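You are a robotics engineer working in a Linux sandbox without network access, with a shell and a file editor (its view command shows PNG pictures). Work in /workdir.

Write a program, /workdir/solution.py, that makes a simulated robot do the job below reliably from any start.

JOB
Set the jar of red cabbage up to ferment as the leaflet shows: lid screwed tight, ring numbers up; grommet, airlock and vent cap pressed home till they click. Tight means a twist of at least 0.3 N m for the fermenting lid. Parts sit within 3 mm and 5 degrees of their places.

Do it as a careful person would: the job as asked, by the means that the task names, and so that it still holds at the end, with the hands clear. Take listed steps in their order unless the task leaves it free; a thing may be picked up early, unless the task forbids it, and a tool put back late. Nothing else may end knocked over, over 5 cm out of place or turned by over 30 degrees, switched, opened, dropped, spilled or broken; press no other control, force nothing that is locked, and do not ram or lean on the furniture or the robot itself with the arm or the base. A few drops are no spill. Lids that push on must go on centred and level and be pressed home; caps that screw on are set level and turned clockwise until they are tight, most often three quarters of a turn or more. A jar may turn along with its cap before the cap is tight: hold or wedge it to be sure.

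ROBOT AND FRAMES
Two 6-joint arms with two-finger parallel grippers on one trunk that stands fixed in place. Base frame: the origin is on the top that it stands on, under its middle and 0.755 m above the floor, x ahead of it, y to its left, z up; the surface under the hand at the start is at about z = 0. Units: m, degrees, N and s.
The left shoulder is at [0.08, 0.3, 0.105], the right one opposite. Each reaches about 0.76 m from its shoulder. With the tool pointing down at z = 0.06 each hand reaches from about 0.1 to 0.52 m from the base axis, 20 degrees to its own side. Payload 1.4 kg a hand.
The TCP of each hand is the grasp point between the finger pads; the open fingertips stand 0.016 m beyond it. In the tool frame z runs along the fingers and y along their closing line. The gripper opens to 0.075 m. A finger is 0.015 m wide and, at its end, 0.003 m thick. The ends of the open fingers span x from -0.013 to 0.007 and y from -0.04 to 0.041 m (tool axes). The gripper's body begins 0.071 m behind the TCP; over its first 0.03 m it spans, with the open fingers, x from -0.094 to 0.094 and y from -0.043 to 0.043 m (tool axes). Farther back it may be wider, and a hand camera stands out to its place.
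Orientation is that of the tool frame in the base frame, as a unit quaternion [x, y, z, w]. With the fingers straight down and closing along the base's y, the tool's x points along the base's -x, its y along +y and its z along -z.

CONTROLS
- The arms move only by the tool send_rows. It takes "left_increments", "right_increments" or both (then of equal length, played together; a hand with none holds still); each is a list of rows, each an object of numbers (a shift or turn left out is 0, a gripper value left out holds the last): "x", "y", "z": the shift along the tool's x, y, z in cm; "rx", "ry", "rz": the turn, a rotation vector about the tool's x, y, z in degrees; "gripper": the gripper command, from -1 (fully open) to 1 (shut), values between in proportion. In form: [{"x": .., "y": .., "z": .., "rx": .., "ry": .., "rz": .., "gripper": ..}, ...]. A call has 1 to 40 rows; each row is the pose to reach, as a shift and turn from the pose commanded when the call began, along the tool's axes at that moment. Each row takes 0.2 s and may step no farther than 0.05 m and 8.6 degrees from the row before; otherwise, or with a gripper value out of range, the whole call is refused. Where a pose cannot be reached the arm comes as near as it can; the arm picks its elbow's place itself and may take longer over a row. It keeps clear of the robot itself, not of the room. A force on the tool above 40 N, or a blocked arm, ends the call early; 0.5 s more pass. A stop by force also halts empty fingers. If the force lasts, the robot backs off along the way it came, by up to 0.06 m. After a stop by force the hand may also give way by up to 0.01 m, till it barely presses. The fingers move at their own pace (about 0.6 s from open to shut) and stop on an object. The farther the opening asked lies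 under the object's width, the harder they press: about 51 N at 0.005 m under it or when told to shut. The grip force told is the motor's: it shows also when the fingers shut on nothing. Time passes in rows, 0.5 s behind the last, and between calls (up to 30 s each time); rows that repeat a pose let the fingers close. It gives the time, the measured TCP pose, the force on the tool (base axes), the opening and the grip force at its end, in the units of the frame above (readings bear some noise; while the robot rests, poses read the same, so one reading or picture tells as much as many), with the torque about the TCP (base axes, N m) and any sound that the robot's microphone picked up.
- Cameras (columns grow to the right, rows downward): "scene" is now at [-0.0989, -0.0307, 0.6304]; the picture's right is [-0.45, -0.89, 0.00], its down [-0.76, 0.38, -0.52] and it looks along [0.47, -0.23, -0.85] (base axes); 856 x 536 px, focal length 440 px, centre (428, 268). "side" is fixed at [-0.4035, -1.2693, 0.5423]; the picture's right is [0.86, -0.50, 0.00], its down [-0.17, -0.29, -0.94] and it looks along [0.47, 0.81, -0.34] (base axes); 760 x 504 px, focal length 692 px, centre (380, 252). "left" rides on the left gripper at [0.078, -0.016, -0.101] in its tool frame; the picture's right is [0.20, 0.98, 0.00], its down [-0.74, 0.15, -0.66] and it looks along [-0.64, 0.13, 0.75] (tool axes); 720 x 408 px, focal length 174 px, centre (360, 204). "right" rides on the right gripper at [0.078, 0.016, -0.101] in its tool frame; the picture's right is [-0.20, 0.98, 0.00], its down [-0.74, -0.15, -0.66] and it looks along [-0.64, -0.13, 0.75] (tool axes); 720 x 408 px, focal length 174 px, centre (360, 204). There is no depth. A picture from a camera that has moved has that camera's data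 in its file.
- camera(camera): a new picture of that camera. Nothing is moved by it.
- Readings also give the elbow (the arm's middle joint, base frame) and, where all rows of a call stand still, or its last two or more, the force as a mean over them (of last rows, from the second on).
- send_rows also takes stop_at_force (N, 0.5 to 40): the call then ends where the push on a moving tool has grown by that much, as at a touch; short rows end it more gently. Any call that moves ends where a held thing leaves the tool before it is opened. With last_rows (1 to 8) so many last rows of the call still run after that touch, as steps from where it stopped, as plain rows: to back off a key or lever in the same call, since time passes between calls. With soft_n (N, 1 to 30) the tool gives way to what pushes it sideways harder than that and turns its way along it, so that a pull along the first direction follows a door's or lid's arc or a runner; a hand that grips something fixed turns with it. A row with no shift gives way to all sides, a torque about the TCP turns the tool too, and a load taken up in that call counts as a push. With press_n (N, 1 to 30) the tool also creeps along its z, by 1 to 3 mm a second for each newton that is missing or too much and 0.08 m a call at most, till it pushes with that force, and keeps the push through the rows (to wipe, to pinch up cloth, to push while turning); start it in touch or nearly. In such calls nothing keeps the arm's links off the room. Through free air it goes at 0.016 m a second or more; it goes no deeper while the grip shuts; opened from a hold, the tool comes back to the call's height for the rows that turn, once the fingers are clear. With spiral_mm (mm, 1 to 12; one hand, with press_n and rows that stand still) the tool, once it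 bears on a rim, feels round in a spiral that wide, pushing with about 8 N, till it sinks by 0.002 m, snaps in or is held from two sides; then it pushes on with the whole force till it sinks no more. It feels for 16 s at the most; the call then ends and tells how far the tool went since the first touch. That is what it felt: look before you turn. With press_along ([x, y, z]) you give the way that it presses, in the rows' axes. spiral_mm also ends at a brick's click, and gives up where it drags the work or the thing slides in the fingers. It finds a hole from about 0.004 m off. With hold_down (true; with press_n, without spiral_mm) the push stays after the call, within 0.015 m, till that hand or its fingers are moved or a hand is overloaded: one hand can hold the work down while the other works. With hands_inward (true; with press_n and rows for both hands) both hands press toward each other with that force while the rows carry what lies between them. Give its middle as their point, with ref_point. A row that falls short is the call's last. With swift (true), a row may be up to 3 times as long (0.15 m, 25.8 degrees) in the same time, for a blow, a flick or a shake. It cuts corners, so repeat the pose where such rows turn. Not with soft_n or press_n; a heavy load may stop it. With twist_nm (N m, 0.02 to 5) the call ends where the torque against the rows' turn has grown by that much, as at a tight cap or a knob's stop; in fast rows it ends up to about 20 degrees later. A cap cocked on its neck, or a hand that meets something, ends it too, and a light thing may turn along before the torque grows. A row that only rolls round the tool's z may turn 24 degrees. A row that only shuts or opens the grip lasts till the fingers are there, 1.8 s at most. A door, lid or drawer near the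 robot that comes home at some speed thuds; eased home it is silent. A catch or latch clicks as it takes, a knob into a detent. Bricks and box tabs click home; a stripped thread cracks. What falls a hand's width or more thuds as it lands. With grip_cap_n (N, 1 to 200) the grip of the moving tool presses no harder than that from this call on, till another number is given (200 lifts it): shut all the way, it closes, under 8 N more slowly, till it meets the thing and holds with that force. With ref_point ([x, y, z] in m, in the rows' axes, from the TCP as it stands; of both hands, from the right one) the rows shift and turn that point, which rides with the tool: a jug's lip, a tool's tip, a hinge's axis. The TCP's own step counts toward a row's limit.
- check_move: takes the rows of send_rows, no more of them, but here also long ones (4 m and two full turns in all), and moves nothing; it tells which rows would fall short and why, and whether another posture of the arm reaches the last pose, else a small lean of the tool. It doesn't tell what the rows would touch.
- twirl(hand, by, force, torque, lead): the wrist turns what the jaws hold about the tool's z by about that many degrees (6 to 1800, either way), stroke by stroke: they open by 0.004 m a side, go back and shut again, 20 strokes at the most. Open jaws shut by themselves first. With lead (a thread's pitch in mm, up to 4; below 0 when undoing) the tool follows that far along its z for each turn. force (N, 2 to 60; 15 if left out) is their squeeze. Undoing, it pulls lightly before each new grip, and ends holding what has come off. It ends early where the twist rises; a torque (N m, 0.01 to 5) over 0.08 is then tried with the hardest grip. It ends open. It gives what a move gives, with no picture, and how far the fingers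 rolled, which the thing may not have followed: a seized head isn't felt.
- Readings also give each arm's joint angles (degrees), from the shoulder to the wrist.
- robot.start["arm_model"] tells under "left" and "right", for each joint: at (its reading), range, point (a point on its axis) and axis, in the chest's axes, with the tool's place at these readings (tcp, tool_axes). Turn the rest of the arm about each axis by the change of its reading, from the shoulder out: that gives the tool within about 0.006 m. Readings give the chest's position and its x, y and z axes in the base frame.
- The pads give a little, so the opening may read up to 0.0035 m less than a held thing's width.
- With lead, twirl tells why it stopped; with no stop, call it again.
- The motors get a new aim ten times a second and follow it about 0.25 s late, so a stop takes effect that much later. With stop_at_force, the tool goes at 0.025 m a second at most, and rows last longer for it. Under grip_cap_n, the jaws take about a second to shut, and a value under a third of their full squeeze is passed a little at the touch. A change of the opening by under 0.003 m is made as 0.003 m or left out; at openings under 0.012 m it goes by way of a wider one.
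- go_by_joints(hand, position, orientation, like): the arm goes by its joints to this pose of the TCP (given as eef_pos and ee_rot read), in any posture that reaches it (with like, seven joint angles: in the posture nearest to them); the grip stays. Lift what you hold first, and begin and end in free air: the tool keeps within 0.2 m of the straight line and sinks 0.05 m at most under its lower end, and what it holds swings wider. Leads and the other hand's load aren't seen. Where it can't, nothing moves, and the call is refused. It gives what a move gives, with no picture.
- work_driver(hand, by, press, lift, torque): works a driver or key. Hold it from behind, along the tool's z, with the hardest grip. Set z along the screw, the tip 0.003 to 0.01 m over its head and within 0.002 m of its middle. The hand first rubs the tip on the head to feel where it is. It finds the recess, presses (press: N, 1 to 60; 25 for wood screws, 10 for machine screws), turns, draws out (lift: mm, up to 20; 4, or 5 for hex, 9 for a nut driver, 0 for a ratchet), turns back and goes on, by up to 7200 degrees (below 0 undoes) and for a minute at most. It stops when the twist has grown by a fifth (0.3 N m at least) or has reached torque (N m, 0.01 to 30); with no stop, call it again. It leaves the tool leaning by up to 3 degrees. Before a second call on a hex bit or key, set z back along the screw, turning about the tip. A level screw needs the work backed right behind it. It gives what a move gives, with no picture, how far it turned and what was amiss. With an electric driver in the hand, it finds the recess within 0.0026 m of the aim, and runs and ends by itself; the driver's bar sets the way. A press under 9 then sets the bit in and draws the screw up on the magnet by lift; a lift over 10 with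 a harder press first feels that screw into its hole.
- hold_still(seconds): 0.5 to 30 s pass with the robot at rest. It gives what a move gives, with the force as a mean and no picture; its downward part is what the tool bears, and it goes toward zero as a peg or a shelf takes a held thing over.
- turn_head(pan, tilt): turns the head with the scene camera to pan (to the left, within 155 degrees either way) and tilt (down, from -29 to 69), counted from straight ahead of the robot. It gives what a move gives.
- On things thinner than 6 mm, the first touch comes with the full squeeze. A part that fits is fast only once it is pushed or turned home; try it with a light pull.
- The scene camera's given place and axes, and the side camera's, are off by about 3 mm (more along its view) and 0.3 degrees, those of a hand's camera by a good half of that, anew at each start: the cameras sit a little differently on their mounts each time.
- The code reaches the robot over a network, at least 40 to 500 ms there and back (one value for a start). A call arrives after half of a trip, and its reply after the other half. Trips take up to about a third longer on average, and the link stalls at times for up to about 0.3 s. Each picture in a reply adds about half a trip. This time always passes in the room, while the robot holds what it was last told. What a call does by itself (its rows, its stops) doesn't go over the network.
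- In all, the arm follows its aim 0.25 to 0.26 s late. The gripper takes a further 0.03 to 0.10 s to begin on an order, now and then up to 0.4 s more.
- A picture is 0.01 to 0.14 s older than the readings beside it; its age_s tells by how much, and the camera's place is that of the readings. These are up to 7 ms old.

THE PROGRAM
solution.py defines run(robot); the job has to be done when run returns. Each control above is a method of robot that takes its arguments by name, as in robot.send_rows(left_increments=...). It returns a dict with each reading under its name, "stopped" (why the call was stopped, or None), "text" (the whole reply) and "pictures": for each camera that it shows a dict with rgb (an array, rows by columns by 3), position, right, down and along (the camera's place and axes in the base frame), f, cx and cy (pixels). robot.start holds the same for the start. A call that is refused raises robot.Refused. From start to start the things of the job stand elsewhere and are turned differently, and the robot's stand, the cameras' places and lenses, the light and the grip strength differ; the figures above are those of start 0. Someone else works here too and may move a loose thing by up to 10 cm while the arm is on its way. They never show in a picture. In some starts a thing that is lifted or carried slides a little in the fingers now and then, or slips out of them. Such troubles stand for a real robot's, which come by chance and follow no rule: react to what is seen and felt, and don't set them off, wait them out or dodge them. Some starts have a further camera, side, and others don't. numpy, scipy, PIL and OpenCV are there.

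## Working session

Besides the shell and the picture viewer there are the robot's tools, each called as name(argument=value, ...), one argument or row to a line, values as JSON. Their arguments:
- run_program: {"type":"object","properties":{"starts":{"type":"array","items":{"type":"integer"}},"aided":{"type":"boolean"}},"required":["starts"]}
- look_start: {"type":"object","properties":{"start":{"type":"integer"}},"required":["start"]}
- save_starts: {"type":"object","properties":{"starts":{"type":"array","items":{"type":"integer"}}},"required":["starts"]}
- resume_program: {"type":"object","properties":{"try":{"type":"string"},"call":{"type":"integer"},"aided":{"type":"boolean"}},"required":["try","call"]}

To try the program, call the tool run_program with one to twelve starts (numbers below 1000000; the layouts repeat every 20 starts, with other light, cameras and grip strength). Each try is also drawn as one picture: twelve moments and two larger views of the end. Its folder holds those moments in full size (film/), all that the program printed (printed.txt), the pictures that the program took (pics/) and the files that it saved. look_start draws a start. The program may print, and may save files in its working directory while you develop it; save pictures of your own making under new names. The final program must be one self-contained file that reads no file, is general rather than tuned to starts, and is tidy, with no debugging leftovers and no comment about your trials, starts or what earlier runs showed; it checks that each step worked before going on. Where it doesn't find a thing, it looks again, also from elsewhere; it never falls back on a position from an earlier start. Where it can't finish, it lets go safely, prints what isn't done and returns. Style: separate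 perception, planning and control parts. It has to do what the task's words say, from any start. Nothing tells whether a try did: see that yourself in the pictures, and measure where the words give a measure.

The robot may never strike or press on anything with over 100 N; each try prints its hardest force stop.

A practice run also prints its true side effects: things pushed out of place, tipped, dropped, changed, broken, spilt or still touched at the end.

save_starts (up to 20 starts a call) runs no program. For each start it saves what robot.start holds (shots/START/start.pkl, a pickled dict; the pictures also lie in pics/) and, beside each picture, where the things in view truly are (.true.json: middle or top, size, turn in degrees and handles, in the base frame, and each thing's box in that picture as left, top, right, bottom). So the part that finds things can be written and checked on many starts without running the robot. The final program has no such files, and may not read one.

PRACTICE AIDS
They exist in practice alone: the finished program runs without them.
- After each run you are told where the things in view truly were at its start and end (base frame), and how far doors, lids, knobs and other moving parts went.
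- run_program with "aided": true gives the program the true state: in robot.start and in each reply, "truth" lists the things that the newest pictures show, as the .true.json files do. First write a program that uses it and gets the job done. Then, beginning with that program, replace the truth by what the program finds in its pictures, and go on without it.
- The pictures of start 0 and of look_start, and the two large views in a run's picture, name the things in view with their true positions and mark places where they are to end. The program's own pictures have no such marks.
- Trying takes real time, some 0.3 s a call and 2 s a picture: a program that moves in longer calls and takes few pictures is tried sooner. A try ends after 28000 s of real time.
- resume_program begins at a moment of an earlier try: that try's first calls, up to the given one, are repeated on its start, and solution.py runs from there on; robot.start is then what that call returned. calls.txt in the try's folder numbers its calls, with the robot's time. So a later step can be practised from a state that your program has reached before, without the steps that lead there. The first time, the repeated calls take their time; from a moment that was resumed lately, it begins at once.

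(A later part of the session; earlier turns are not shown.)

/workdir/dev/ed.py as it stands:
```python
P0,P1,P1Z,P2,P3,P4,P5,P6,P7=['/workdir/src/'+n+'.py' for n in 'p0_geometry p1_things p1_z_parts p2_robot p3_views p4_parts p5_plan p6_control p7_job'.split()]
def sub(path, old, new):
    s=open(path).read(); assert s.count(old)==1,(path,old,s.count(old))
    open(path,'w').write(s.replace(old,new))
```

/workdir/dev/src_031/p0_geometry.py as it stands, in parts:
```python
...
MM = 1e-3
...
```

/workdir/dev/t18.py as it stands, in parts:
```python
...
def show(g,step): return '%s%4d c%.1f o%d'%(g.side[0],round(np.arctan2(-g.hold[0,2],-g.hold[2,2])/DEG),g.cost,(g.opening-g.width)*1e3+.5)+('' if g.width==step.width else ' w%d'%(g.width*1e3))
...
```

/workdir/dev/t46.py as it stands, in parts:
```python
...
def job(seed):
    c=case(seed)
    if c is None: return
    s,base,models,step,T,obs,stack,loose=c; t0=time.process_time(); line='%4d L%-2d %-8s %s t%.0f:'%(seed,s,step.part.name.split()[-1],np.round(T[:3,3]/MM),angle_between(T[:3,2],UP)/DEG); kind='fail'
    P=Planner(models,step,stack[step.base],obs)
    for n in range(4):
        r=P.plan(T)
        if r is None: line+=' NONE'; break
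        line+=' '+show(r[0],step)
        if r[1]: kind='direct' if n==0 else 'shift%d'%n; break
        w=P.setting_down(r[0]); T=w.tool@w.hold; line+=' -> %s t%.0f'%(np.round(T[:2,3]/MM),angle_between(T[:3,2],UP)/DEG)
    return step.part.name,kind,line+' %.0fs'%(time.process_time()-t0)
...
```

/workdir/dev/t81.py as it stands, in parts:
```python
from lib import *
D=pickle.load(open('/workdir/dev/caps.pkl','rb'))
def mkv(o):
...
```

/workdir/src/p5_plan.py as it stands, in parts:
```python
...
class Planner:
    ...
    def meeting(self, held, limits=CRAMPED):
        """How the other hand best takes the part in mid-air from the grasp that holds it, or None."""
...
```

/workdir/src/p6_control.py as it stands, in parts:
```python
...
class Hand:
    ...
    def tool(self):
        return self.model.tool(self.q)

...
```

```bash
cd /workdir && python3 - <<'EOF'
import sys; sys.path.insert(0,'/workdir/dev')
from ed import *
sub('/workdir/dev/t46.py',"""        if r[1]: kind='direct' if n==0 else 'shift%d'%n; break
""","""        if r[1]=='home': kind='direct' if n==0 else 'shift%d'%n; break
        if r[1]=='over':
            w=P.meeting(r[0]); M=w.tool@w.hold; line+=' OVER at %s axis %s '%(np.round(M[:3,3]/MM),np.round(M[:3,2],1))+show(w,step); kind='over%d'%n; break
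""")
EOF
export OMP_NUM_THREADS=1 OPENBLAS_NUM_THREADS=1; time timeout 550 python3 dev/t46.py dropped 24 lid
```

```text
over0    1 L1  lid      [-20. 120.  37.] t180: l-144 c7.6 o18 w3 OVER at [ 54.  41. 316.] axis [-0.6 -0.8  0.1] r  15 c4.9 o18 43s
over0    2 L2  lid      [-88. 280.  40.] t134: l-144 c11.2 o18 w3 OVER at [-43. -56. 276.] axis [-0.1 -1.   0.1] r  22 c7.7 o18 18s
over0    3 L3  lid      [-84. 242.  37.] t180: r-144 c10.1 o18 w3 OVER at [ 50.  68. 271.] axis [-0.6  0.8  0.1] l  22 c7.4 o18 29s
over0    4 L4  lid      [-130.  185.   27.] t174: r-144 c8.1 o18 w3 OVER at [-45. -30. 298.] axis [-0.6  0.8  0.1] l  15 c5.3 o18 20s
over0    5 L5  lid      [ 45. 178.  37.] t180: l-144 c7.7 o18 w3 OVER at [-111.   74.  274.] axis [-0.3 -0.9  0.2] r  15 c5.0 o18 28s
over0    6 L6  lid      [-45. 166.  40.] t135: r-180 c8.9 o18 w3 OVER at [-98.  26. 254.] axis [-0.1  1.   0.2] l  22 c5.9 o18 66s
over0    7 L7  lid      [ 22. 193.  37.] t180: l-144 c7.7 o18 w3 OVER at [-111.   74.  274.] axis [-0.3 -0.9  0.2] r  15 c5.0 o18 31s
over0    8 L8  lid      [-18. 195.  40.] t135: r-144 c11.5 o18 w3 OVER at [ 50.  68. 271.] axis [-0.6  0.8  0.1] l  22 c7.6 o18 35s
over0    9 L9  lid      [-50. 210.  37.] t180: r-144 c9.5 o18 w3 OVER at [-45. -30. 298.] axis [-0.6  0.8  0.1] l  22 c6.7 o18 28s
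over0   10 L10 lid      [-24. 369.  28.] t135: l-144 c9.9 o18 w3 OVER at [ -35. -129.  317.] axis [-0.7 -0.7  0.2] r  22 c6.3 o18 13s
over0   11 L11 lid      [-37. 134.  37.] t180: r-144 c10.0 o18 w3 OVER at [ 50.  68. 271.] axis [-0.6  0.8  0.1] l  22 c7.2 o18 42s
over0   12 L12 lid      [ 65. 114.  40.] t135: l-156 c13.0 o18 w3 OVER at [ -46. -119.  328.] axis [ 0.4 -0.9  0. ] r  30 c8.4 o18 37s
over0   13 L13 lid      [-106.  198.   37.] t180: r-144 c10.1 o18 w3 OVER at [ 50.  68. 271.] axis [-0.6  0.8  0.1] l  22 c7.4 o18 36s
over0   14 L14 lid      [-134.  218.   32.] t146: l-156 c13.2 o18 w3 OVER at [ -46. -119.  328.] axis [ 0.4 -0.9  0. ] r  30 c9.4 o18 20s
over0   16 L16 lid      [ 14. 238.  40.] t135: l-180 c8.8 o18 w3 OVER at [-121.  -67.  280.] axis [-0.1 -1.   0.2] r  22 c5.9 o18 39s
over0   17 L17 lid      [ 42. 250.  37.] t180: l-144 c8.4 o18 w3 OVER at [-43. -56. 276.] axis [-0.1 -1.   0.1] r  15 c5.6 o18 21s
over0   18 L18 lid      [-71. 248.  37.] t180: l-168 c8.6 o18 w3 OVER at [-121.  -67.  280.] axis [-0.1 -1.   0.2] r  22 c5.5 o18 25s
over0   19 L19 lid      [ 92. 127.  37.] t180: l-144 c9.0 o18 w3 OVER at [-25. -62. 299.] axis [ 0.  -1.   0.1] r  15 c6.3 o18 36s
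over0   20 L0  lid      [ 32. 323.  29.] t143: l-180 c8.5 o18 w3 OVER at [-111.   74.  274.] axis [-0.3 -0.9  0.2] r  15 c5.5 o18 32s
over0   21 L1  lid      [-87. 119.  40.] t135: l-180 c7.9 o18 w3 OVER at [-127.  -19.  316.] axis [-0.1 -1.   0.2] r  15 c4.9 o18 44s
over0   22 L2  lid      [ 28. 214.  40.] t135: l 168 c8.9 o18 w3 OVER at [-102.   -5.  293.] axis [ 0.2 -0.9  0.3] r  22 c6.0 o18 50s
press plate {}
stoneware weight {}
fermenting lid {'direct': 3, 'over0': 21}
day counter ring {}
grommet {}
airlock {}
airlock float {}
vent cap {}
real	6m4.483s
user	11m36.388s
sys	0m4.221s
```

```bash
cd /workdir && ls && ls src dev && wc -l src/*.py && cat dev/build.sh
```

```text
__pycache__
dev
kin0.py
kin1.py
pics
runs
shots
solution.py
src
start0
v
dev:
base0.py
build.sh
cal1.pkl
cal1.py
cal2.py
calcol.py
calfin.py
calsec.py
caps.pkl
dropped1.txt
e1.py
e2.py
e3.py
e4.py
e5.py
e6.py
e7.py
e8.py
e9.py
e_common.py
e_drop.py
e_lid.py
ed.py
hooks.py
lib.py
mkset.py
mock.py
mock_more.py
mont.py
moved.py
poses.pkl
sec.sh
set
src_026
src_027
src_029
src_031
sum.sh
t1.py
t10.py
t11.py
t12.py
t13.py
t14.py
t15.py
t16.py
t17.py
t18.py
t19.py
t2.py
t20.py
t21.py
t22.py
t23.py
t24.py
t3.py
t30.py
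t31.py
t32.py
t33.py
t34.py
t35.py
t4.py
t40.py
t41.py
t42.py
t43.py
t44.py
t45.py
t46.py
t47.py
t48.py
t5.py
t50.py
t51.py
t52.py
t6.py
t60.py
t7.py
t70.py
t71.py
t72.py
t73.py
t8.py
t80.py
t81.py
t82.py
t83.py
t9.py
vis0.py

src:
p0_geometry.py
p1_things.py
p1_z_parts.py
p2_robot.py
p3_views.py
p4_parts.py
p5_plan.py
p6_control.py
p7_job.py
   171 src/p0_geometry.py
   156 src/p1_things.py
   118 src/p1_z_parts.py
   240 src/p2_robot.py
   266 src/p3_views.py
   469 src/p4_parts.py
   510 src/p5_plan.py
   198 src/p6_control.py
   817 src/p7_job.py
  2945 total
#!/bin/bash
# build.sh [extra files]: concatenates src + extras into solution.py
cd /workdir; cat src/p*.py "$@" > solution.py; python3 -m py_compile solution.py && wc -l solution.py
```

```bash
cd /workdir && cat src/p7_job.py
```

```text
# ======================================================================================
# The job
# ======================================================================================

FIRST_POSTURE = (0, 0.3, 0.2, 20)
SURVEY = ((25, 0.4, 0.26, 35, 30, -20), (55, 0.22, 0.2, 15, -20), (0, 0.25, 0.2, 16))
SECOND_SURVEY = ((-25, 0.36, 0.24, 32), (5, 0.42, 0.22, 32), (38, 0.42, 0.27, 40, -25, 20), (80, 0.17, 0.22, 18),
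                 (25, 0.2, 0.22, 18, 30), (-60, 0.2, 0.22, 18))
HEAD_TURNS = ((0, 60), (-25, 58), (25, 58), (0, 45))
CERTAIN, SURE, LIKELY, PLAUSIBLE, FAINT = 0.65, 0.55, 0.48, 0.4, 0.25
FIRM, LOOSE = spread_of(0.3 * MM, 0.25 * DEG), spread_of(2 * MM, 3 * DEG)
IN_HAND = spread_of(np.array([2, 0.8, 2]) * MM, np.array([1.5, 3, 1.5]) * DEG)
UNTOUCHED = spread_of(0.7 * MM, 0.5 * DEG)
TIGHT, FREE_TWIST = 0.5, 0.15
THREAD = 6 * MM  # How far the lid sinks while it is screwed on.
ATTEMPTS, MOST_GRASPS, MOST_PRESSINGS = 8, 12, 4


class Missing(Trouble):
    """A part is not found from anywhere."""


SNAGS = (Trouble, ArithmeticError, LookupError, ValueError, cv2.error)  # A fit or a plan can also break down.


class Room:
    """What is known of where the things are, and safe ways for the arms among them."""

    def __init__(self, rig):
        self.rig, self.rng = rig, np.random.default_rng(0)
        trunk = [HEAD_POST] + [PEDESTAL.moved(pose(hand.arm.foot)) for hand in rig.hands.values()]
        self.fixed = [BOARD, HOLDER, CABBAGE, JAR_WALL, *SOCKETS, *BACKDROP, *(b.moved(rig.sight.base) for b in trunk)]
        self.loose, self.handled, self.views, self.clicks_due = {}, set(), [], 0
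        self.lookalikes = {part: [] for part in PARTS}
        self.placed = {JAR: Sighting(JAR, home(JAR), FIRM)}

    def solids(self, *but):
        return [sighting.solid for part, sighting in (*self.loose.items(), *self.placed.items())
                if part not in (JAR, *but)]

    def obstacles(self, hand, *but):
        other = self.rig.other(hand)
        return self.fixed + self.solids(*but) + clearing(other.model, other.q, other.opening)

    def screens(self, part):
        """What may hide a loose part from the cameras."""
        return self.solids(part) + SOCKETS + SCREENS

    def planner(self, step, failed=()):
        return Planner(self.rig.sight.models, step, self.placed[step.base].T, self.fixed + self.solids(step.part), failed)

    def landmarks(self):
        """The placed parts that show from outside and stay where they are."""
        shown = (LID, RING, GROMMET, AIRLOCK) if LID in self.placed else (JAR,)
        return [self.placed[part] for part in shown if part in self.placed]

    def look(self, camera, picture=None):
        held = [Solid(hand.part.shape, hand.tool @ hand.hold) for hand in self.rig.hands.values() if hand.part]
        return self.rig.look(camera, self.solids() + held, picture)

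    def try_move(self, hand, q):
        """Takes an arm to a posture, round whatever is in the way. Tells whether there was a way."""
        if hand.lost:
            hand.jump(hand.q)
        nodes = route(hand.body, hand.q, q, self.obstacles(hand), self.rng)
        if nodes is not None:
            hand.travel(nodes, (24 if hand.part else 32) * MM)
        return nodes is not None

    def move(self, hand, q):
        if not self.try_move(hand, q):
            raise Trouble(f"the {hand.side} arm finds no free way")

    def park(self, hand):
        q = standing(hand.model, hand.side, *PARKED)
        if np.abs(hand.q - q).max() > 5 * DEG:
            self.move(hand, q)

    def withdraw(self, hand):
        """Draws a hand away from whatever it is close to."""
        body, obstacles = hand.body, self.obstacles(hand)
        for needed, distance in ((15 * MM, 40 * MM), (15 * MM, 25 * MM), (10 * MM, 25 * MM)):
            close = body.gaps(hand.q, obstacles)[0, :len(obstacles)].min() < needed
            tool = way_out(body, hand.tool, distance, obstacles) if close else None
            if tool is not None:
                hand.glide(tool)

    def take(self, hand, part, hold, width):
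        """Shuts the fingers on a part."""
        hand.grip(0, STEP_OF[part].squeeze)
        say("  closed %.1f force %.1f" % (hand.opening / MM, hand.reading("grasp_force")))  # DEV
        if not -(10 if part is GROMMET else 5) * MM < hand.opening - width < 3 * MM:
            hand.grip(width + 12 * MM)
            raise Trouble(f"the fingers did not close on the {part.name}")
        hand.part, hand.hold, hand.width, hand.taken_at = part, hold, width, hand.tool
        del self.loose[part]
        self.handled.add(part)

    def release(self, hand, spare=10 * MM, frame=np.eye(4)):
        """Lets go of a part and notes where that leaves it; the frame takes the world to how the hand sees it."""
        if hand.load.any():
            hand.ease()
        self.loose[hand.part] = Sighting(hand.part, inverse(frame) @ hand.tool @ hand.hold, LOOSE)
        hand.part = None
        hand.grip(hand.width + spare)

    def set_down(self, hand):
        """Puts a held part on a free spot of the board or, if there is none for it, back where it was."""
        part = hand.part
        way = self.planner(STEP_OF[part]).setting_down(Grasp(hand.side, hand.hold, hand.width))
        tool, spare = (way.tool, way.opening - way.width) if way else (hand.taken_at, 10 * MM)
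        say("  setting down at", (tool @ hand.hold)[:3, 3] / MM, (tool @ hand.hold)[:3, 2], "cost", way and way.cost)  # DEV
        self.park(self.rig.other(hand))
        self.move(hand, hand.joints_for(backed(tool, HOVER)))
        hand.glide(backed(tool, 15 * MM), 15 * MM)
        self.look(hand.side)
        hand.glide(backed(tool, -2 * MM), 4 * MM)
        self.release(hand, spare)
        self.loose[part] = Sighting(part, tool @ hand.hold, LOOSE)
        hand.glide(backed(tool, HOVER), 15 * MM)
        self.views = []

    def watch(self, hand, points, line, elevation, hiding=(), keep_clear=()):
        """Brings a hand's camera to where it sees some points well. Tells whether there was such a place."""
        postures = vantages(hand.model, self.rig.sight.lenses[hand.side], points, line, elevation,
                            [HOLDER, CABBAGE, *hiding], [*self.obstacles(hand), *keep_clear], self.rng)
        return any(self.try_move(hand, q) for q in postures[:5])

    def tour(self, postures):
        """Looks over the table from both hands and from the head."""
        for hand in self.rig.hands.values():
            self.park(self.rig.other(hand))
            for posture in postures:
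                q = standing(hand.model, hand.side, *posture)
                free = hand.arm.margin(q) > 2 * DEG and hand.body.gaps(q, self.obstacles(hand)).min() > TRAVEL_GAP
                if free and self.try_move(hand, q):
                    self.views.append(self.look(hand.side))
            self.park(hand)
            self.views.append(self.look(hand.side))
        self.views.append(self.look("scene"))

    def survey(self, start_pictures):
        self.views = [self.look(camera, start_pictures[camera]) for camera in ("scene", *SIDES)]
        for hand in self.rig.hands.values():
            hand.jump(standing(hand.model, hand.side, *FIRST_POSTURE))
        self.tour(SURVEY)
        for part in PARTS:
            self.spot(part, self.views)

    def spot(self, part, views):
        """Searches the views for a part and notes where it is. Tells how sure that is."""
        self.loose.pop(part, None)
        sighting = search(part, views, self.screens(part), self.lookalikes[part], part in self.handled)
        say("spot", part.name, sighting and tell(sighting))  # DEV
        if sighting is None or sighting.quality < PLAUSIBLE or sighting.match < 0.3:
            return 0.0
        self.loose[part] = sighting
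        return sighting.quality

    def close_views(self, points, line, elevation, hiding=(), keep_clear=()):
        """Views of some points from each hand that gets close to them, and from the head."""
        views = []
        for hand in self.rig.hands.values():
            self.park(self.rig.other(hand))
            if self.watch(hand, points, line, elevation, hiding, keep_clear):
                views.append(self.look(hand.side))
        return views + [self.look("scene")]

    def look_closer(self, part):
        """Finds a part anew, with the help of close views of where it is taken to be. A float that
        lies on its side is looked at from an end."""
        known, others = self.loose[part], self.screens(part)
        line = unit(known.axis * (1, 1, 0)) if part is FLOAT and abs(known.axis[Z]) < 0.5 else None
        earlier = sharpest(self.views, known.place, 2, others) if self.views else []
        views = self.close_views(known.solid.corners, line, (45 if line is None else 35) * DEG, self.solids(part))
        self.views += views
        fits = (examine(part, views + earlier, known.place, others, part in self.handled),
                righted(fit_resting(known, views + earlier, others), known))
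        sighting = self.loose[part] = max(fits, key=lambda fit: fit.quality)
        say("closer", len(views), tell(sighting), sighting.ends_told)  # DEV
        if known.aloft and sighting.quality < PLAUSIBLE:
            del self.loose[part]
        elif not known.aloft and sighting.quality < LIKELY and self.spot(part, views) < LIKELY:
            self.loose.pop(part, None)
            self.lookalikes[part].append(known.place)

    def roam(self, part):
        """Looks for a part on the table, from ever more places. Tells how sure it is of what it found."""
        self.views = []
        for postures in (SURVEY, SECOND_SURVEY):
            self.tour(postures)
            quality = self.spot(part, self.views)
            if quality > SURE:
                break
        return quality

    def find(self, part):
        """Where a loose part is; looks for it again if that isn't known."""
        if part not in self.loose:
            (self.recover if part in self.handled else self.roam)(part)
        if part not in self.loose:
            self.lookalikes[part] = []
            raise Missing(f"the {part.name} is nowhere to be seen")
        return self.loose[part]

    def recover(self, part):
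        """Looks for a part that has got out of hand, first in and on the jar. A doubtful sighting there
        counts only if there is no better one on the table."""
        above = Block.drum(0, 0, 50, (100, home(part)[Z, 3] / MM + 50))
        views = self.close_views(apply(home(part), part.shape.corners), None, 32 * DEG, keep_clear=[above])
        sunk = sunk_float(views) if part is FLOAT else None
        sighting = search_jar(part, views, self.screens(part)) if sunk is None else Sighting(FLOAT, sunk, FIRM)
        note("on jar", [sighting]) if sighting else say("  not on the jar")  # DEV
        quality = 1.0 if sunk is not None else sighting.quality if sighting else 0.0
        if quality > CERTAIN or quality > self.roam(part):
            self.loose[part], self.views = sighting, views

    def engaged(self, step, T):
        return step.engaged(self.placed[step.base].T, T)

    def empty_hands(self):
        """Makes both hands let go safely, whatever they were about, and parks them."""
        for hand in sorted(self.rig.hands.values(), key=lambda hand: hand.part is None):
            if hand.load.any():
                hand.ease()
            if hand.part:
                hand.grip(0, STEP_OF[hand.part].squeeze)
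                if hand.opening < 2.5 * MM:
                    say("  LOST", hand.part.name)  # DEV
                    hand.part = None
                elif self.engaged(STEP_OF[hand.part], hand.tool @ hand.hold):
                    self.release(hand)
            self.withdraw(hand)
            if hand.part:
                self.set_down(hand)
            self.park(hand)


class Pick:
    """Takes hold of a loose part, so that it can be put in its place."""

    def __init__(self, room, step, failed):
        self.room, self.step, self.part, self.failed = room, step, step.part, failed
        self.views = []

    def plan(self):
        """Gives a grasp, and whether the part can go straight to its place with it. Before any
        detour, and where the sighting or the part's top is in doubt, it is looked at from close by."""
        room, part = self.room, self.part
        if len(self.failed) >= MOST_GRASPS:
            raise Trouble(f"no way of taking the {part.name} has worked")
        known = room.find(part)
        doubtful = 0 < known.quality < SURE or (part in FACES and not known.ends_told and known.axis[Z] < 0.5)
        grasp = None if doubtful else room.planner(self.step, self.failed).transfer(known.T)
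        if grasp is None and len(self.views) < 2:
            room.look_closer(part)
            self.views = sharpest(room.views, room.find(part).place, 2, room.screens(part))
        plan = (grasp, True) if grasp else room.planner(self.step, self.failed).plan(room.find(part).T)
        if plan is None and self.failed:
            self.failed.clear()
            plan = room.planner(self.step).plan(room.find(part).T)
        if plan is None:
            del room.loose[part]
            raise Trouble(f"no hand can take the {part.name}")
        say("grasp", "direct" if plan[1] else "SHIFT", plan[0].side, "lean %.0f width %.0f cost %.1f" % (np.arctan2(-plan[0].hold[0, 2], -plan[0].hold[2, 2]) / DEG, plan[0].width / MM, plan[0].cost))  # DEV
        return plan

    def check(self, hand):
        """Looks at the part again. Gives its sighting, or None if it does not lie as it was thought to."""
        room = self.room
        known, others = room.loose[self.part], room.screens(self.part)
        view = room.look(hand.side)
        earlier = (self.views or room.views) and sharpest(self.views or room.views, known.place, 2, others)
        sighting = look_over(known, view, earlier, others)
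        note("look", [sighting]) if sighting else say("  gone", view.n, truly(self.part))  # DEV
        found = sighting is not None and sighting.quality > PLAUSIBLE
        if found:
            room.loose[self.part] = sighting
            if norm(sighting.place - known.place) < 12 * MM and angle_between(sighting.axis, known.axis) < 20 * DEG:
                self.views.append(view)
                return sighting
        self.views, room.views = [], [view, room.look("scene")]
        if not found and known.aloft:
            del room.loose[self.part]
        elif not found:
            room.spot(self.part, room.views)
        return None

    def aim(self, hand, hold, sighting, tool):
        """The tool's pose for the part as it is now seen: tilted with it, unless that crowds the hand."""
        tilted, pads = tool_for(sighting.seen, hold, tool), [(0, 0, 10 * MM)]
        shifted = pose((apply(tilted, pads) - apply(tool, pads))[0]) @ tool
        costs = hand.body.cost(np.array([[tilted], [shifted]]), self.room.obstacles(hand, self.part), *CRAMPED)
< truncated lines 296-511 >
... and self.engaged)
        cov = in_axes_of(hand.tool) @ (UNTOUCHED if untouched else IN_HAND) @ in_axes_of(hand.tool).T
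        held = self.gauge(Sighting(self.part, hand.tool @ (hand.hold if untouched else pinched(hand.hold)), cov, held=True))
        if held.quality > FAINT:
            hand.hold = inverse(hand.tool) @ held.seen
        elif not untouched:
            raise Trouble(f"the {self.part.name} is not seen in the hand")
        say("  offset", self.offset / MM, "entry", self.step.entry / MM, "tilt %.1f" % (angle_between(held.axis, UP) / DEG))  # DEV

    def carry(self):
        """Brings the part over its base, anew if it turns out to have slid in the fingers."""
        room, step, hand = self.room, self.step, self.hand
        for _ in range(3):
            planned = hand.hold
            self.like, cost = best_placing(hand.model, step, planned, self.base_pose, room.fixed + room.solids())
            if not np.isfinite(cost):
                break
            above = hand.model.joints_for(np.array([self.tool_at(step.entry + gap * MM) for gap in (26, 20, 14)]))
            room.park(room.rig.other(hand))
            room.move(hand, above[(hand.arm.margin(above) > 2 * DEG).argmax()])
            self.post_watcher()
            self.measure()
            if angle_between(planned[:3, Z], hand.hold[:3, Z]) < 7 * DEG:
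                return
        raise Trouble(f"the {self.part.name} cannot be put in as it is held")

    def sides(self):
        """The sides toward which the arm can dip the part, best first."""
        hand, axis, tool = self.hand, self.axis, self.tool_at(self.step.entry)
        closing = unit(tool[:3, Y] - axis * (tool[:3, Y] @ axis))
        around = TURNS[::9]
        lows = np.outer(np.cos(around), closing) + np.outer(np.sin(around), np.cross(axis, closing))
        tools = np.array([[slanted(tool, self.foot, axis, low, self.slant, 0)] for low in lows])
        cost = Body(hand.model, hand.opening).cost(tools, self.room.obstacles(hand), -1 * MM) + 2 * np.abs(np.sin(around))
        return list(lows[np.argsort(cost)][:np.isfinite(cost).sum()])

    def try_straight(self):
        """Lowers the part as it is to sit."""
        step = self.step
        self.hand.glide(self.tool_at(step.entry + 4 * MM), 6 * MM)
        self.poise(self.tool_at(step.entry + 3 * MM), 1 * MM)
        self.measure()
        self.poise(self.tool_at(step.entry + 3 * MM), min(0.35 * step.play, 0.7 * MM))
        force = 0 if step.finish == "drop" else 2
        self.stroke([self.tool_at(step.entry - depth * MM) for depth in (2, 8 - force)], np.outer((0, -force), self.axis))

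    def try_slanted(self, low):
        """Dips one side of the part past the rim, draws it against the wall there and rights it."""
        step, dip = self.step, abs(self.step.bore) * np.sin(self.slant)
        aside = np.sign(step.bore) * (step.play + 1.5 * MM)

        def tool(height, slant, shift):
            return slanted(self.tool_at(step.entry + height), self.foot, self.axis, low, slant, shift)

        self.hand.glide(tool(dip + 3 * MM, self.slant, aside), 6 * MM)
        self.measure()
        self.poise(tool(dip + 2 * MM, self.slant, aside), 0.7 * MM)
        down, across = -self.axis, -np.sign(step.bore) * low
        self.stroke([tool(-1.5 * MM, self.slant, aside), tool(-2.5 * MM, self.slant, -aside),
                     tool(-4 * MM, 0.3 * self.slant, -0.5 * aside), tool(-6 * MM, 0, 0)],
                    [1.0 * down, 1.5 * down + 2 * across, 3 * down + 1.5 * across, 3 * down])

    def enter(self):
        """Lowers the part till it overlaps its base; where it catches on the rim, lifts it and aims anew.
        A close fit is entered at a slant, but on the jar only if need be, since that jolts what lies in it."""
        hand, step = self.hand, self.step
        sides, straight_tries = self.sides()[:4], 3 if step.base is JAR else 2 * (step.play > 1.5 * MM)
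        for low in [None] * straight_tries + sides + [None] + sides:
            if low is None:
                self.try_straight()
            else:
                self.try_slanted(low)
            say("  lowered", low, self.offset / MM, hand.reading("wrist_force"))  # DEV
            self.measure()
            if self.engaged:
                return
            if self.offset[Z] < step.seat - 6 * MM:
                break
            hand.ease()
            hand.glide(backed(hand.tool, max(step.entry - self.offset[Z], 0) + 6 * MM))
        raise Trouble(f"the {self.part.name} does not go in")

    def centre(self):
        """Lowers a part that nothing guides, again till it is in the middle. The weight takes the plate along."""
        hand, lowest = self.hand, deepest(self.step, self.hand.hold)
        if self.part is WEIGHT:
            self.room.placed[PLATE] = Sighting(PLATE, home(PLATE), LOOSE)
        for tolerance in np.array([2.5] if self.part is PLATE else [1.2, 1.4, 1.6, 1.8]) * MM:
            hand.glide(self.tool_at(lowest + 3 * MM), 5 * MM)
            self.measure(self.part is PLATE)
            self.poise(self.tool_at(lowest + 2 * MM), 0.5 * MM)
            self.stroke([self.tool_at(lowest - 1.5 * MM)], [-self.axis])
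            self.measure(self.part is PLATE)
            if norm(self.offset[:2]) < tolerance:
                break

    def aim_drop(self):
        """Holds a part that is to drop into its place as deep as the fingers can, and in the very middle."""
        lowest = deepest(self.step, self.hand.hold)
        for tolerance in np.array([0.6, 0.7, 0.8, 0.9, 1.1, 1.3]) * MM:
            self.poise(self.tool_at(lowest), 0.4 * MM)
            self.measure()
            middle = (inverse(self.base_pose) @ self.hand.tool @ self.hand.hold)[:2, 3]
            if norm(middle) < tolerance and norm(self.offset[:2]) < tolerance + 0.5 * MM:
                break

    def seat(self):
        """Takes a guided part down till it bears."""
        bearing, height = self.step.seat + THREAD * (self.step.finish == "screw"), self.offset[Z]
        self.hand.glide(self.tool_at(np.clip(bearing - 2 * MM, height - 15 * MM, height)), 5 * MM)
        self.push(3)
        self.push(5)
        self.measure()

    def strokes(self, sense):
        """Turns the lid on and on (clockwise for a sense of -1), gripping anew where the wrist can go no
        farther. The hand gives way to where the jar holds the lid. After each move it yields how far that went
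        and the twist against it, less that of free running."""
        hand, room, twists = self.hand, self.room, [FREE_TWIST]

        def swung(tool, angles):
            return self.base_pose @ turn(Z, angles) @ inverse(self.base_pose) @ tool

        def free(direction):
            angles = direction * np.arange(0, 44) * 5 * DEG
            tools = np.stack([swung(self.tool_at(h), angles[1:]) for h in (self.step.seat, self.offset[Z])], 1)
            body, obstacles = Body(hand.model, hand.width + 10 * MM), room.obstacles(hand, LID)
            able = np.isfinite(body.cost(tools, obstacles, least_margin=3.5 * DEG))
            able[:2] |= able[2] & np.isfinite(body.cost(tools[:2], obstacles, -2 * MM, DEG))
            return angles[:np.logical_and.accumulate(able).sum() + 1]

        for _ in range(10):
            start, frame = hand.tool, self.frame
            self.like = start
            before, gone, span, twist = hand.q, 0.0, abs(free(sense)[-1]), 0.0
            while gone < span - DEG:
                step = min(span - gone, (19.5 if twist < 0.08 else 5 if twist < 0.22 else 2) * DEG)
                path = []
                for angle in gone + np.linspace(0, step, int(step / (7 * DEG)) + 2)[1:]:
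                    self.like = swung(start, sense * angle)
                    path.append(hand.joints_for(self.tool_at(self.offset[Z] - 0.3 * MM)))
                hand.follow(np.array(path), hand.model.torques(np.array(path), self.foot, -4 * UP), before, 0)
                before, gone = path[-1], gone + step
                self.frame = pose(0.5 * self.base_pose[:3, :2] @ self.offset[:2]) @ self.frame
                twists.append(-sense * hand.twist(self.base_pose[:3, 3]))
                twist = twists[-1] - np.clip(np.percentile(twists, 35), 0.05, 0.25)
                say("  turned %.0f lag %.1f twist %.2f net %.2f" % (gone / DEG, difference(hand.tool, self.like)[5] / DEG, twists[-1], twist), self.offset / MM, hand.reading("wrist_force"))  # DEV
                yield step, twist
            room.release(hand, frame=self.frame)
            self.like = hand.tool
            tools = swung(self.tool_at(self.offset[Z]), free(-sense))
            tools = pose(np.linspace(0, (frame - self.frame)[:3, 3], len(tools))) @ tools
            self.frame = frame
            hand.follow(hand.joints_for(tools))
            hand.reach(tools[-1], (1, 1, 1), 1.2 * MM)
            hand.grip(0, 5)
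            room.take(hand, LID, inverse(hand.tool) @ self.frame @ room.loose[LID].T, hand.width)
            self.measure()

    def screw(self, task):
        """Turns the lid till it is tight. If it binds early, it is cocked: then it is turned back and started anew."""
        self.room.park(self.room.rig.other(self.hand))
        self.watcher = "scene"
        for _ in range(3):
            before = 0.0
            for step, twist in self.strokes(-1):
                task.turned += step
                if twist > TIGHT and before > TIGHT / 3:
                    break
                before = twist
            else:
                break
            if task.turned > 240 * DEG:
                task.tight = True
                return
            for step, _ in self.strokes(1):
                task.turned -= step
                if task.turned < -60 * DEG:
                    break
            task.turned = 0.0
        raise Trouble("the lid does not get tight")

    def run(self, task):
        if self.engaged:
            self.post_watcher()
            self.measure()
        else:
            self.carry()
            self.enter()
        if self.step.finish == "loose":
            self.centre()
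        elif self.step.finish == "drop":
            self.aim_drop()
        else:
            self.seat()
        if self.step.finish == "screw":
            self.screw(task)
        if self.part is AIRLOCK:
            self.click()
        self.room.release(self.hand, (10 if self.step.finish in ("loose", "screw") else 20) * MM, self.frame)
        self.room.withdraw(self.hand)
        if self.step.finish == "screw":
            self.post_watcher()


class Task:
    """One step of the leaflet. It is taken up from wherever its part is, till it is seen to be done."""

    def __init__(self, room, step):
        self.room, self.step, self.part = room, step, step.part
        self.turned, self.tight = 0.0, False
        self.grasps, self.pressings = [], []
        if step.finish == "click":
            room.clicks_due = max(room.clicks_due, room.rig.clicks) + 1

    @property
    def fast(self):
        """Whether the part has been made fast, as far as it has to be."""
        clicked = self.room.rig.clicks >= self.room.clicks_due
        return {"click": clicked, "screw": self.tight}.get(self.step.finish, True)

    def check_place(self, sighting, attempt):
        """Raises Trouble unless the part is seen in its place. One that has clicked or is tight can be nowhere else."""
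        miss = sighting.place - home(self.part)[:3, 3]
        slack = 3 * MM if self.part in (WEIGHT, RING) else 4.5 * MM
        aside = min(slack, (1.6 + 0.3 * attempt) * MM) if self.part is WEIGHT else slack
        tilt = angle_between(sighting.axis, UP)
        say("  ended", miss / MM, "tilt %.1f" % (tilt / DEG), "fast", self.fast)  # DEV
        if norm(miss[:2]) > aside or abs(miss[Z]) > slack or tilt > max(4.5 * DEG, 0.6 * slack / self.part.shape.radius):
            raise Trouble(f"the {self.part.name} is not in its place")

    def put_in(self):
        """Does what is left to do to the part, and gives a sighting of it after that."""
        room, step = self.room, self.step
        known, work = room.find(self.part), None
        engaged = room.engaged(step, known.T)
        if engaged and step.finish == "drop" and known.place[Z] < home(self.part)[Z, 3] + 4 * MM:
            return known
        if not (engaged and step.finish in ("click", "set")):
            work = Fitting(room, step, Pick(room, step, self.grasps).run())
            work.run(self)
        if work is None or not self.fast:
            work = Pressing(room, step, self.pressings)
            work.run()
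        return work.locate()

    def attempt(self, number):
        room, step = self.room, self.step
        if number:
            room.empty_hands()
            if step.finish == "drop" and self.part in room.loose and room.loose[self.part].aloft:
                del room.loose[self.part]
        self.check_place(self.put_in(), number)
        if step is LEAFLET[-1]:
            room.empty_hands()
        if not self.fast and len(self.pressings) < MOST_PRESSINGS:
            raise Trouble(f"the {self.part.name} did not click")
        if not self.fast:
            print(f"The {self.part.name} is in its place and was pressed hard, but no click was heard.")
            room.clicks_due = room.rig.clicks
        seen = room.loose.pop(self.part)
        room.placed[self.part] = bedded(PLATE, seen.T) if self.part is PLATE else Sighting(self.part, home(self.part), FIRM)

    def run(self):
        missed = 0
        for number in range(ATTEMPTS):
            try:
                return self.attempt(number)
            except SNAGS as trouble:
                say("TROUBLE", trouble, truly(self.part), "" if isinstance(trouble, Trouble) else __import__("traceback").format_exc())  # DEV
                missed += isinstance(trouble, Missing)
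                if number == ATTEMPTS - 1 or missed == 2:
                    raise


def prepare(robot):
    """Finds the board, if need be with the head turned, and then the parts."""
    rig = Rig(robot)
    pictures = dict(robot.start["pictures"])
    for pan, tilt in HEAD_TURNS:
        if rig.sight.anchor(pictures["scene"]):
            room = Room(rig)
            begin(room)  # DEV
            room.survey(pictures)
            return room
        rig.call("turn_head", pan=pan, tilt=tilt)
        pictures["scene"] = rig.picture("scene")
    raise Trouble("the board is nowhere to be seen")


def run(robot):
    room, to_do = None, list(LEAFLET)
    try:
        room = prepare(robot)
        to_do = [step for step in to_do if step.part not in room.placed]  # DEV
        while to_do:
            mark(to_do[0])  # DEV
            Task(room, to_do[0]).run()
            to_do.pop(0)
    except SNAGS as trouble:
        print(f"Not done: {', '.join(step.part.name for step in to_do)} ({trouble})")
    try:
        if room:
            room.empty_hands()
    except SNAGS as trouble:
        print(f"The hands are not clear: {trouble}")
    finish()  # DEV
```

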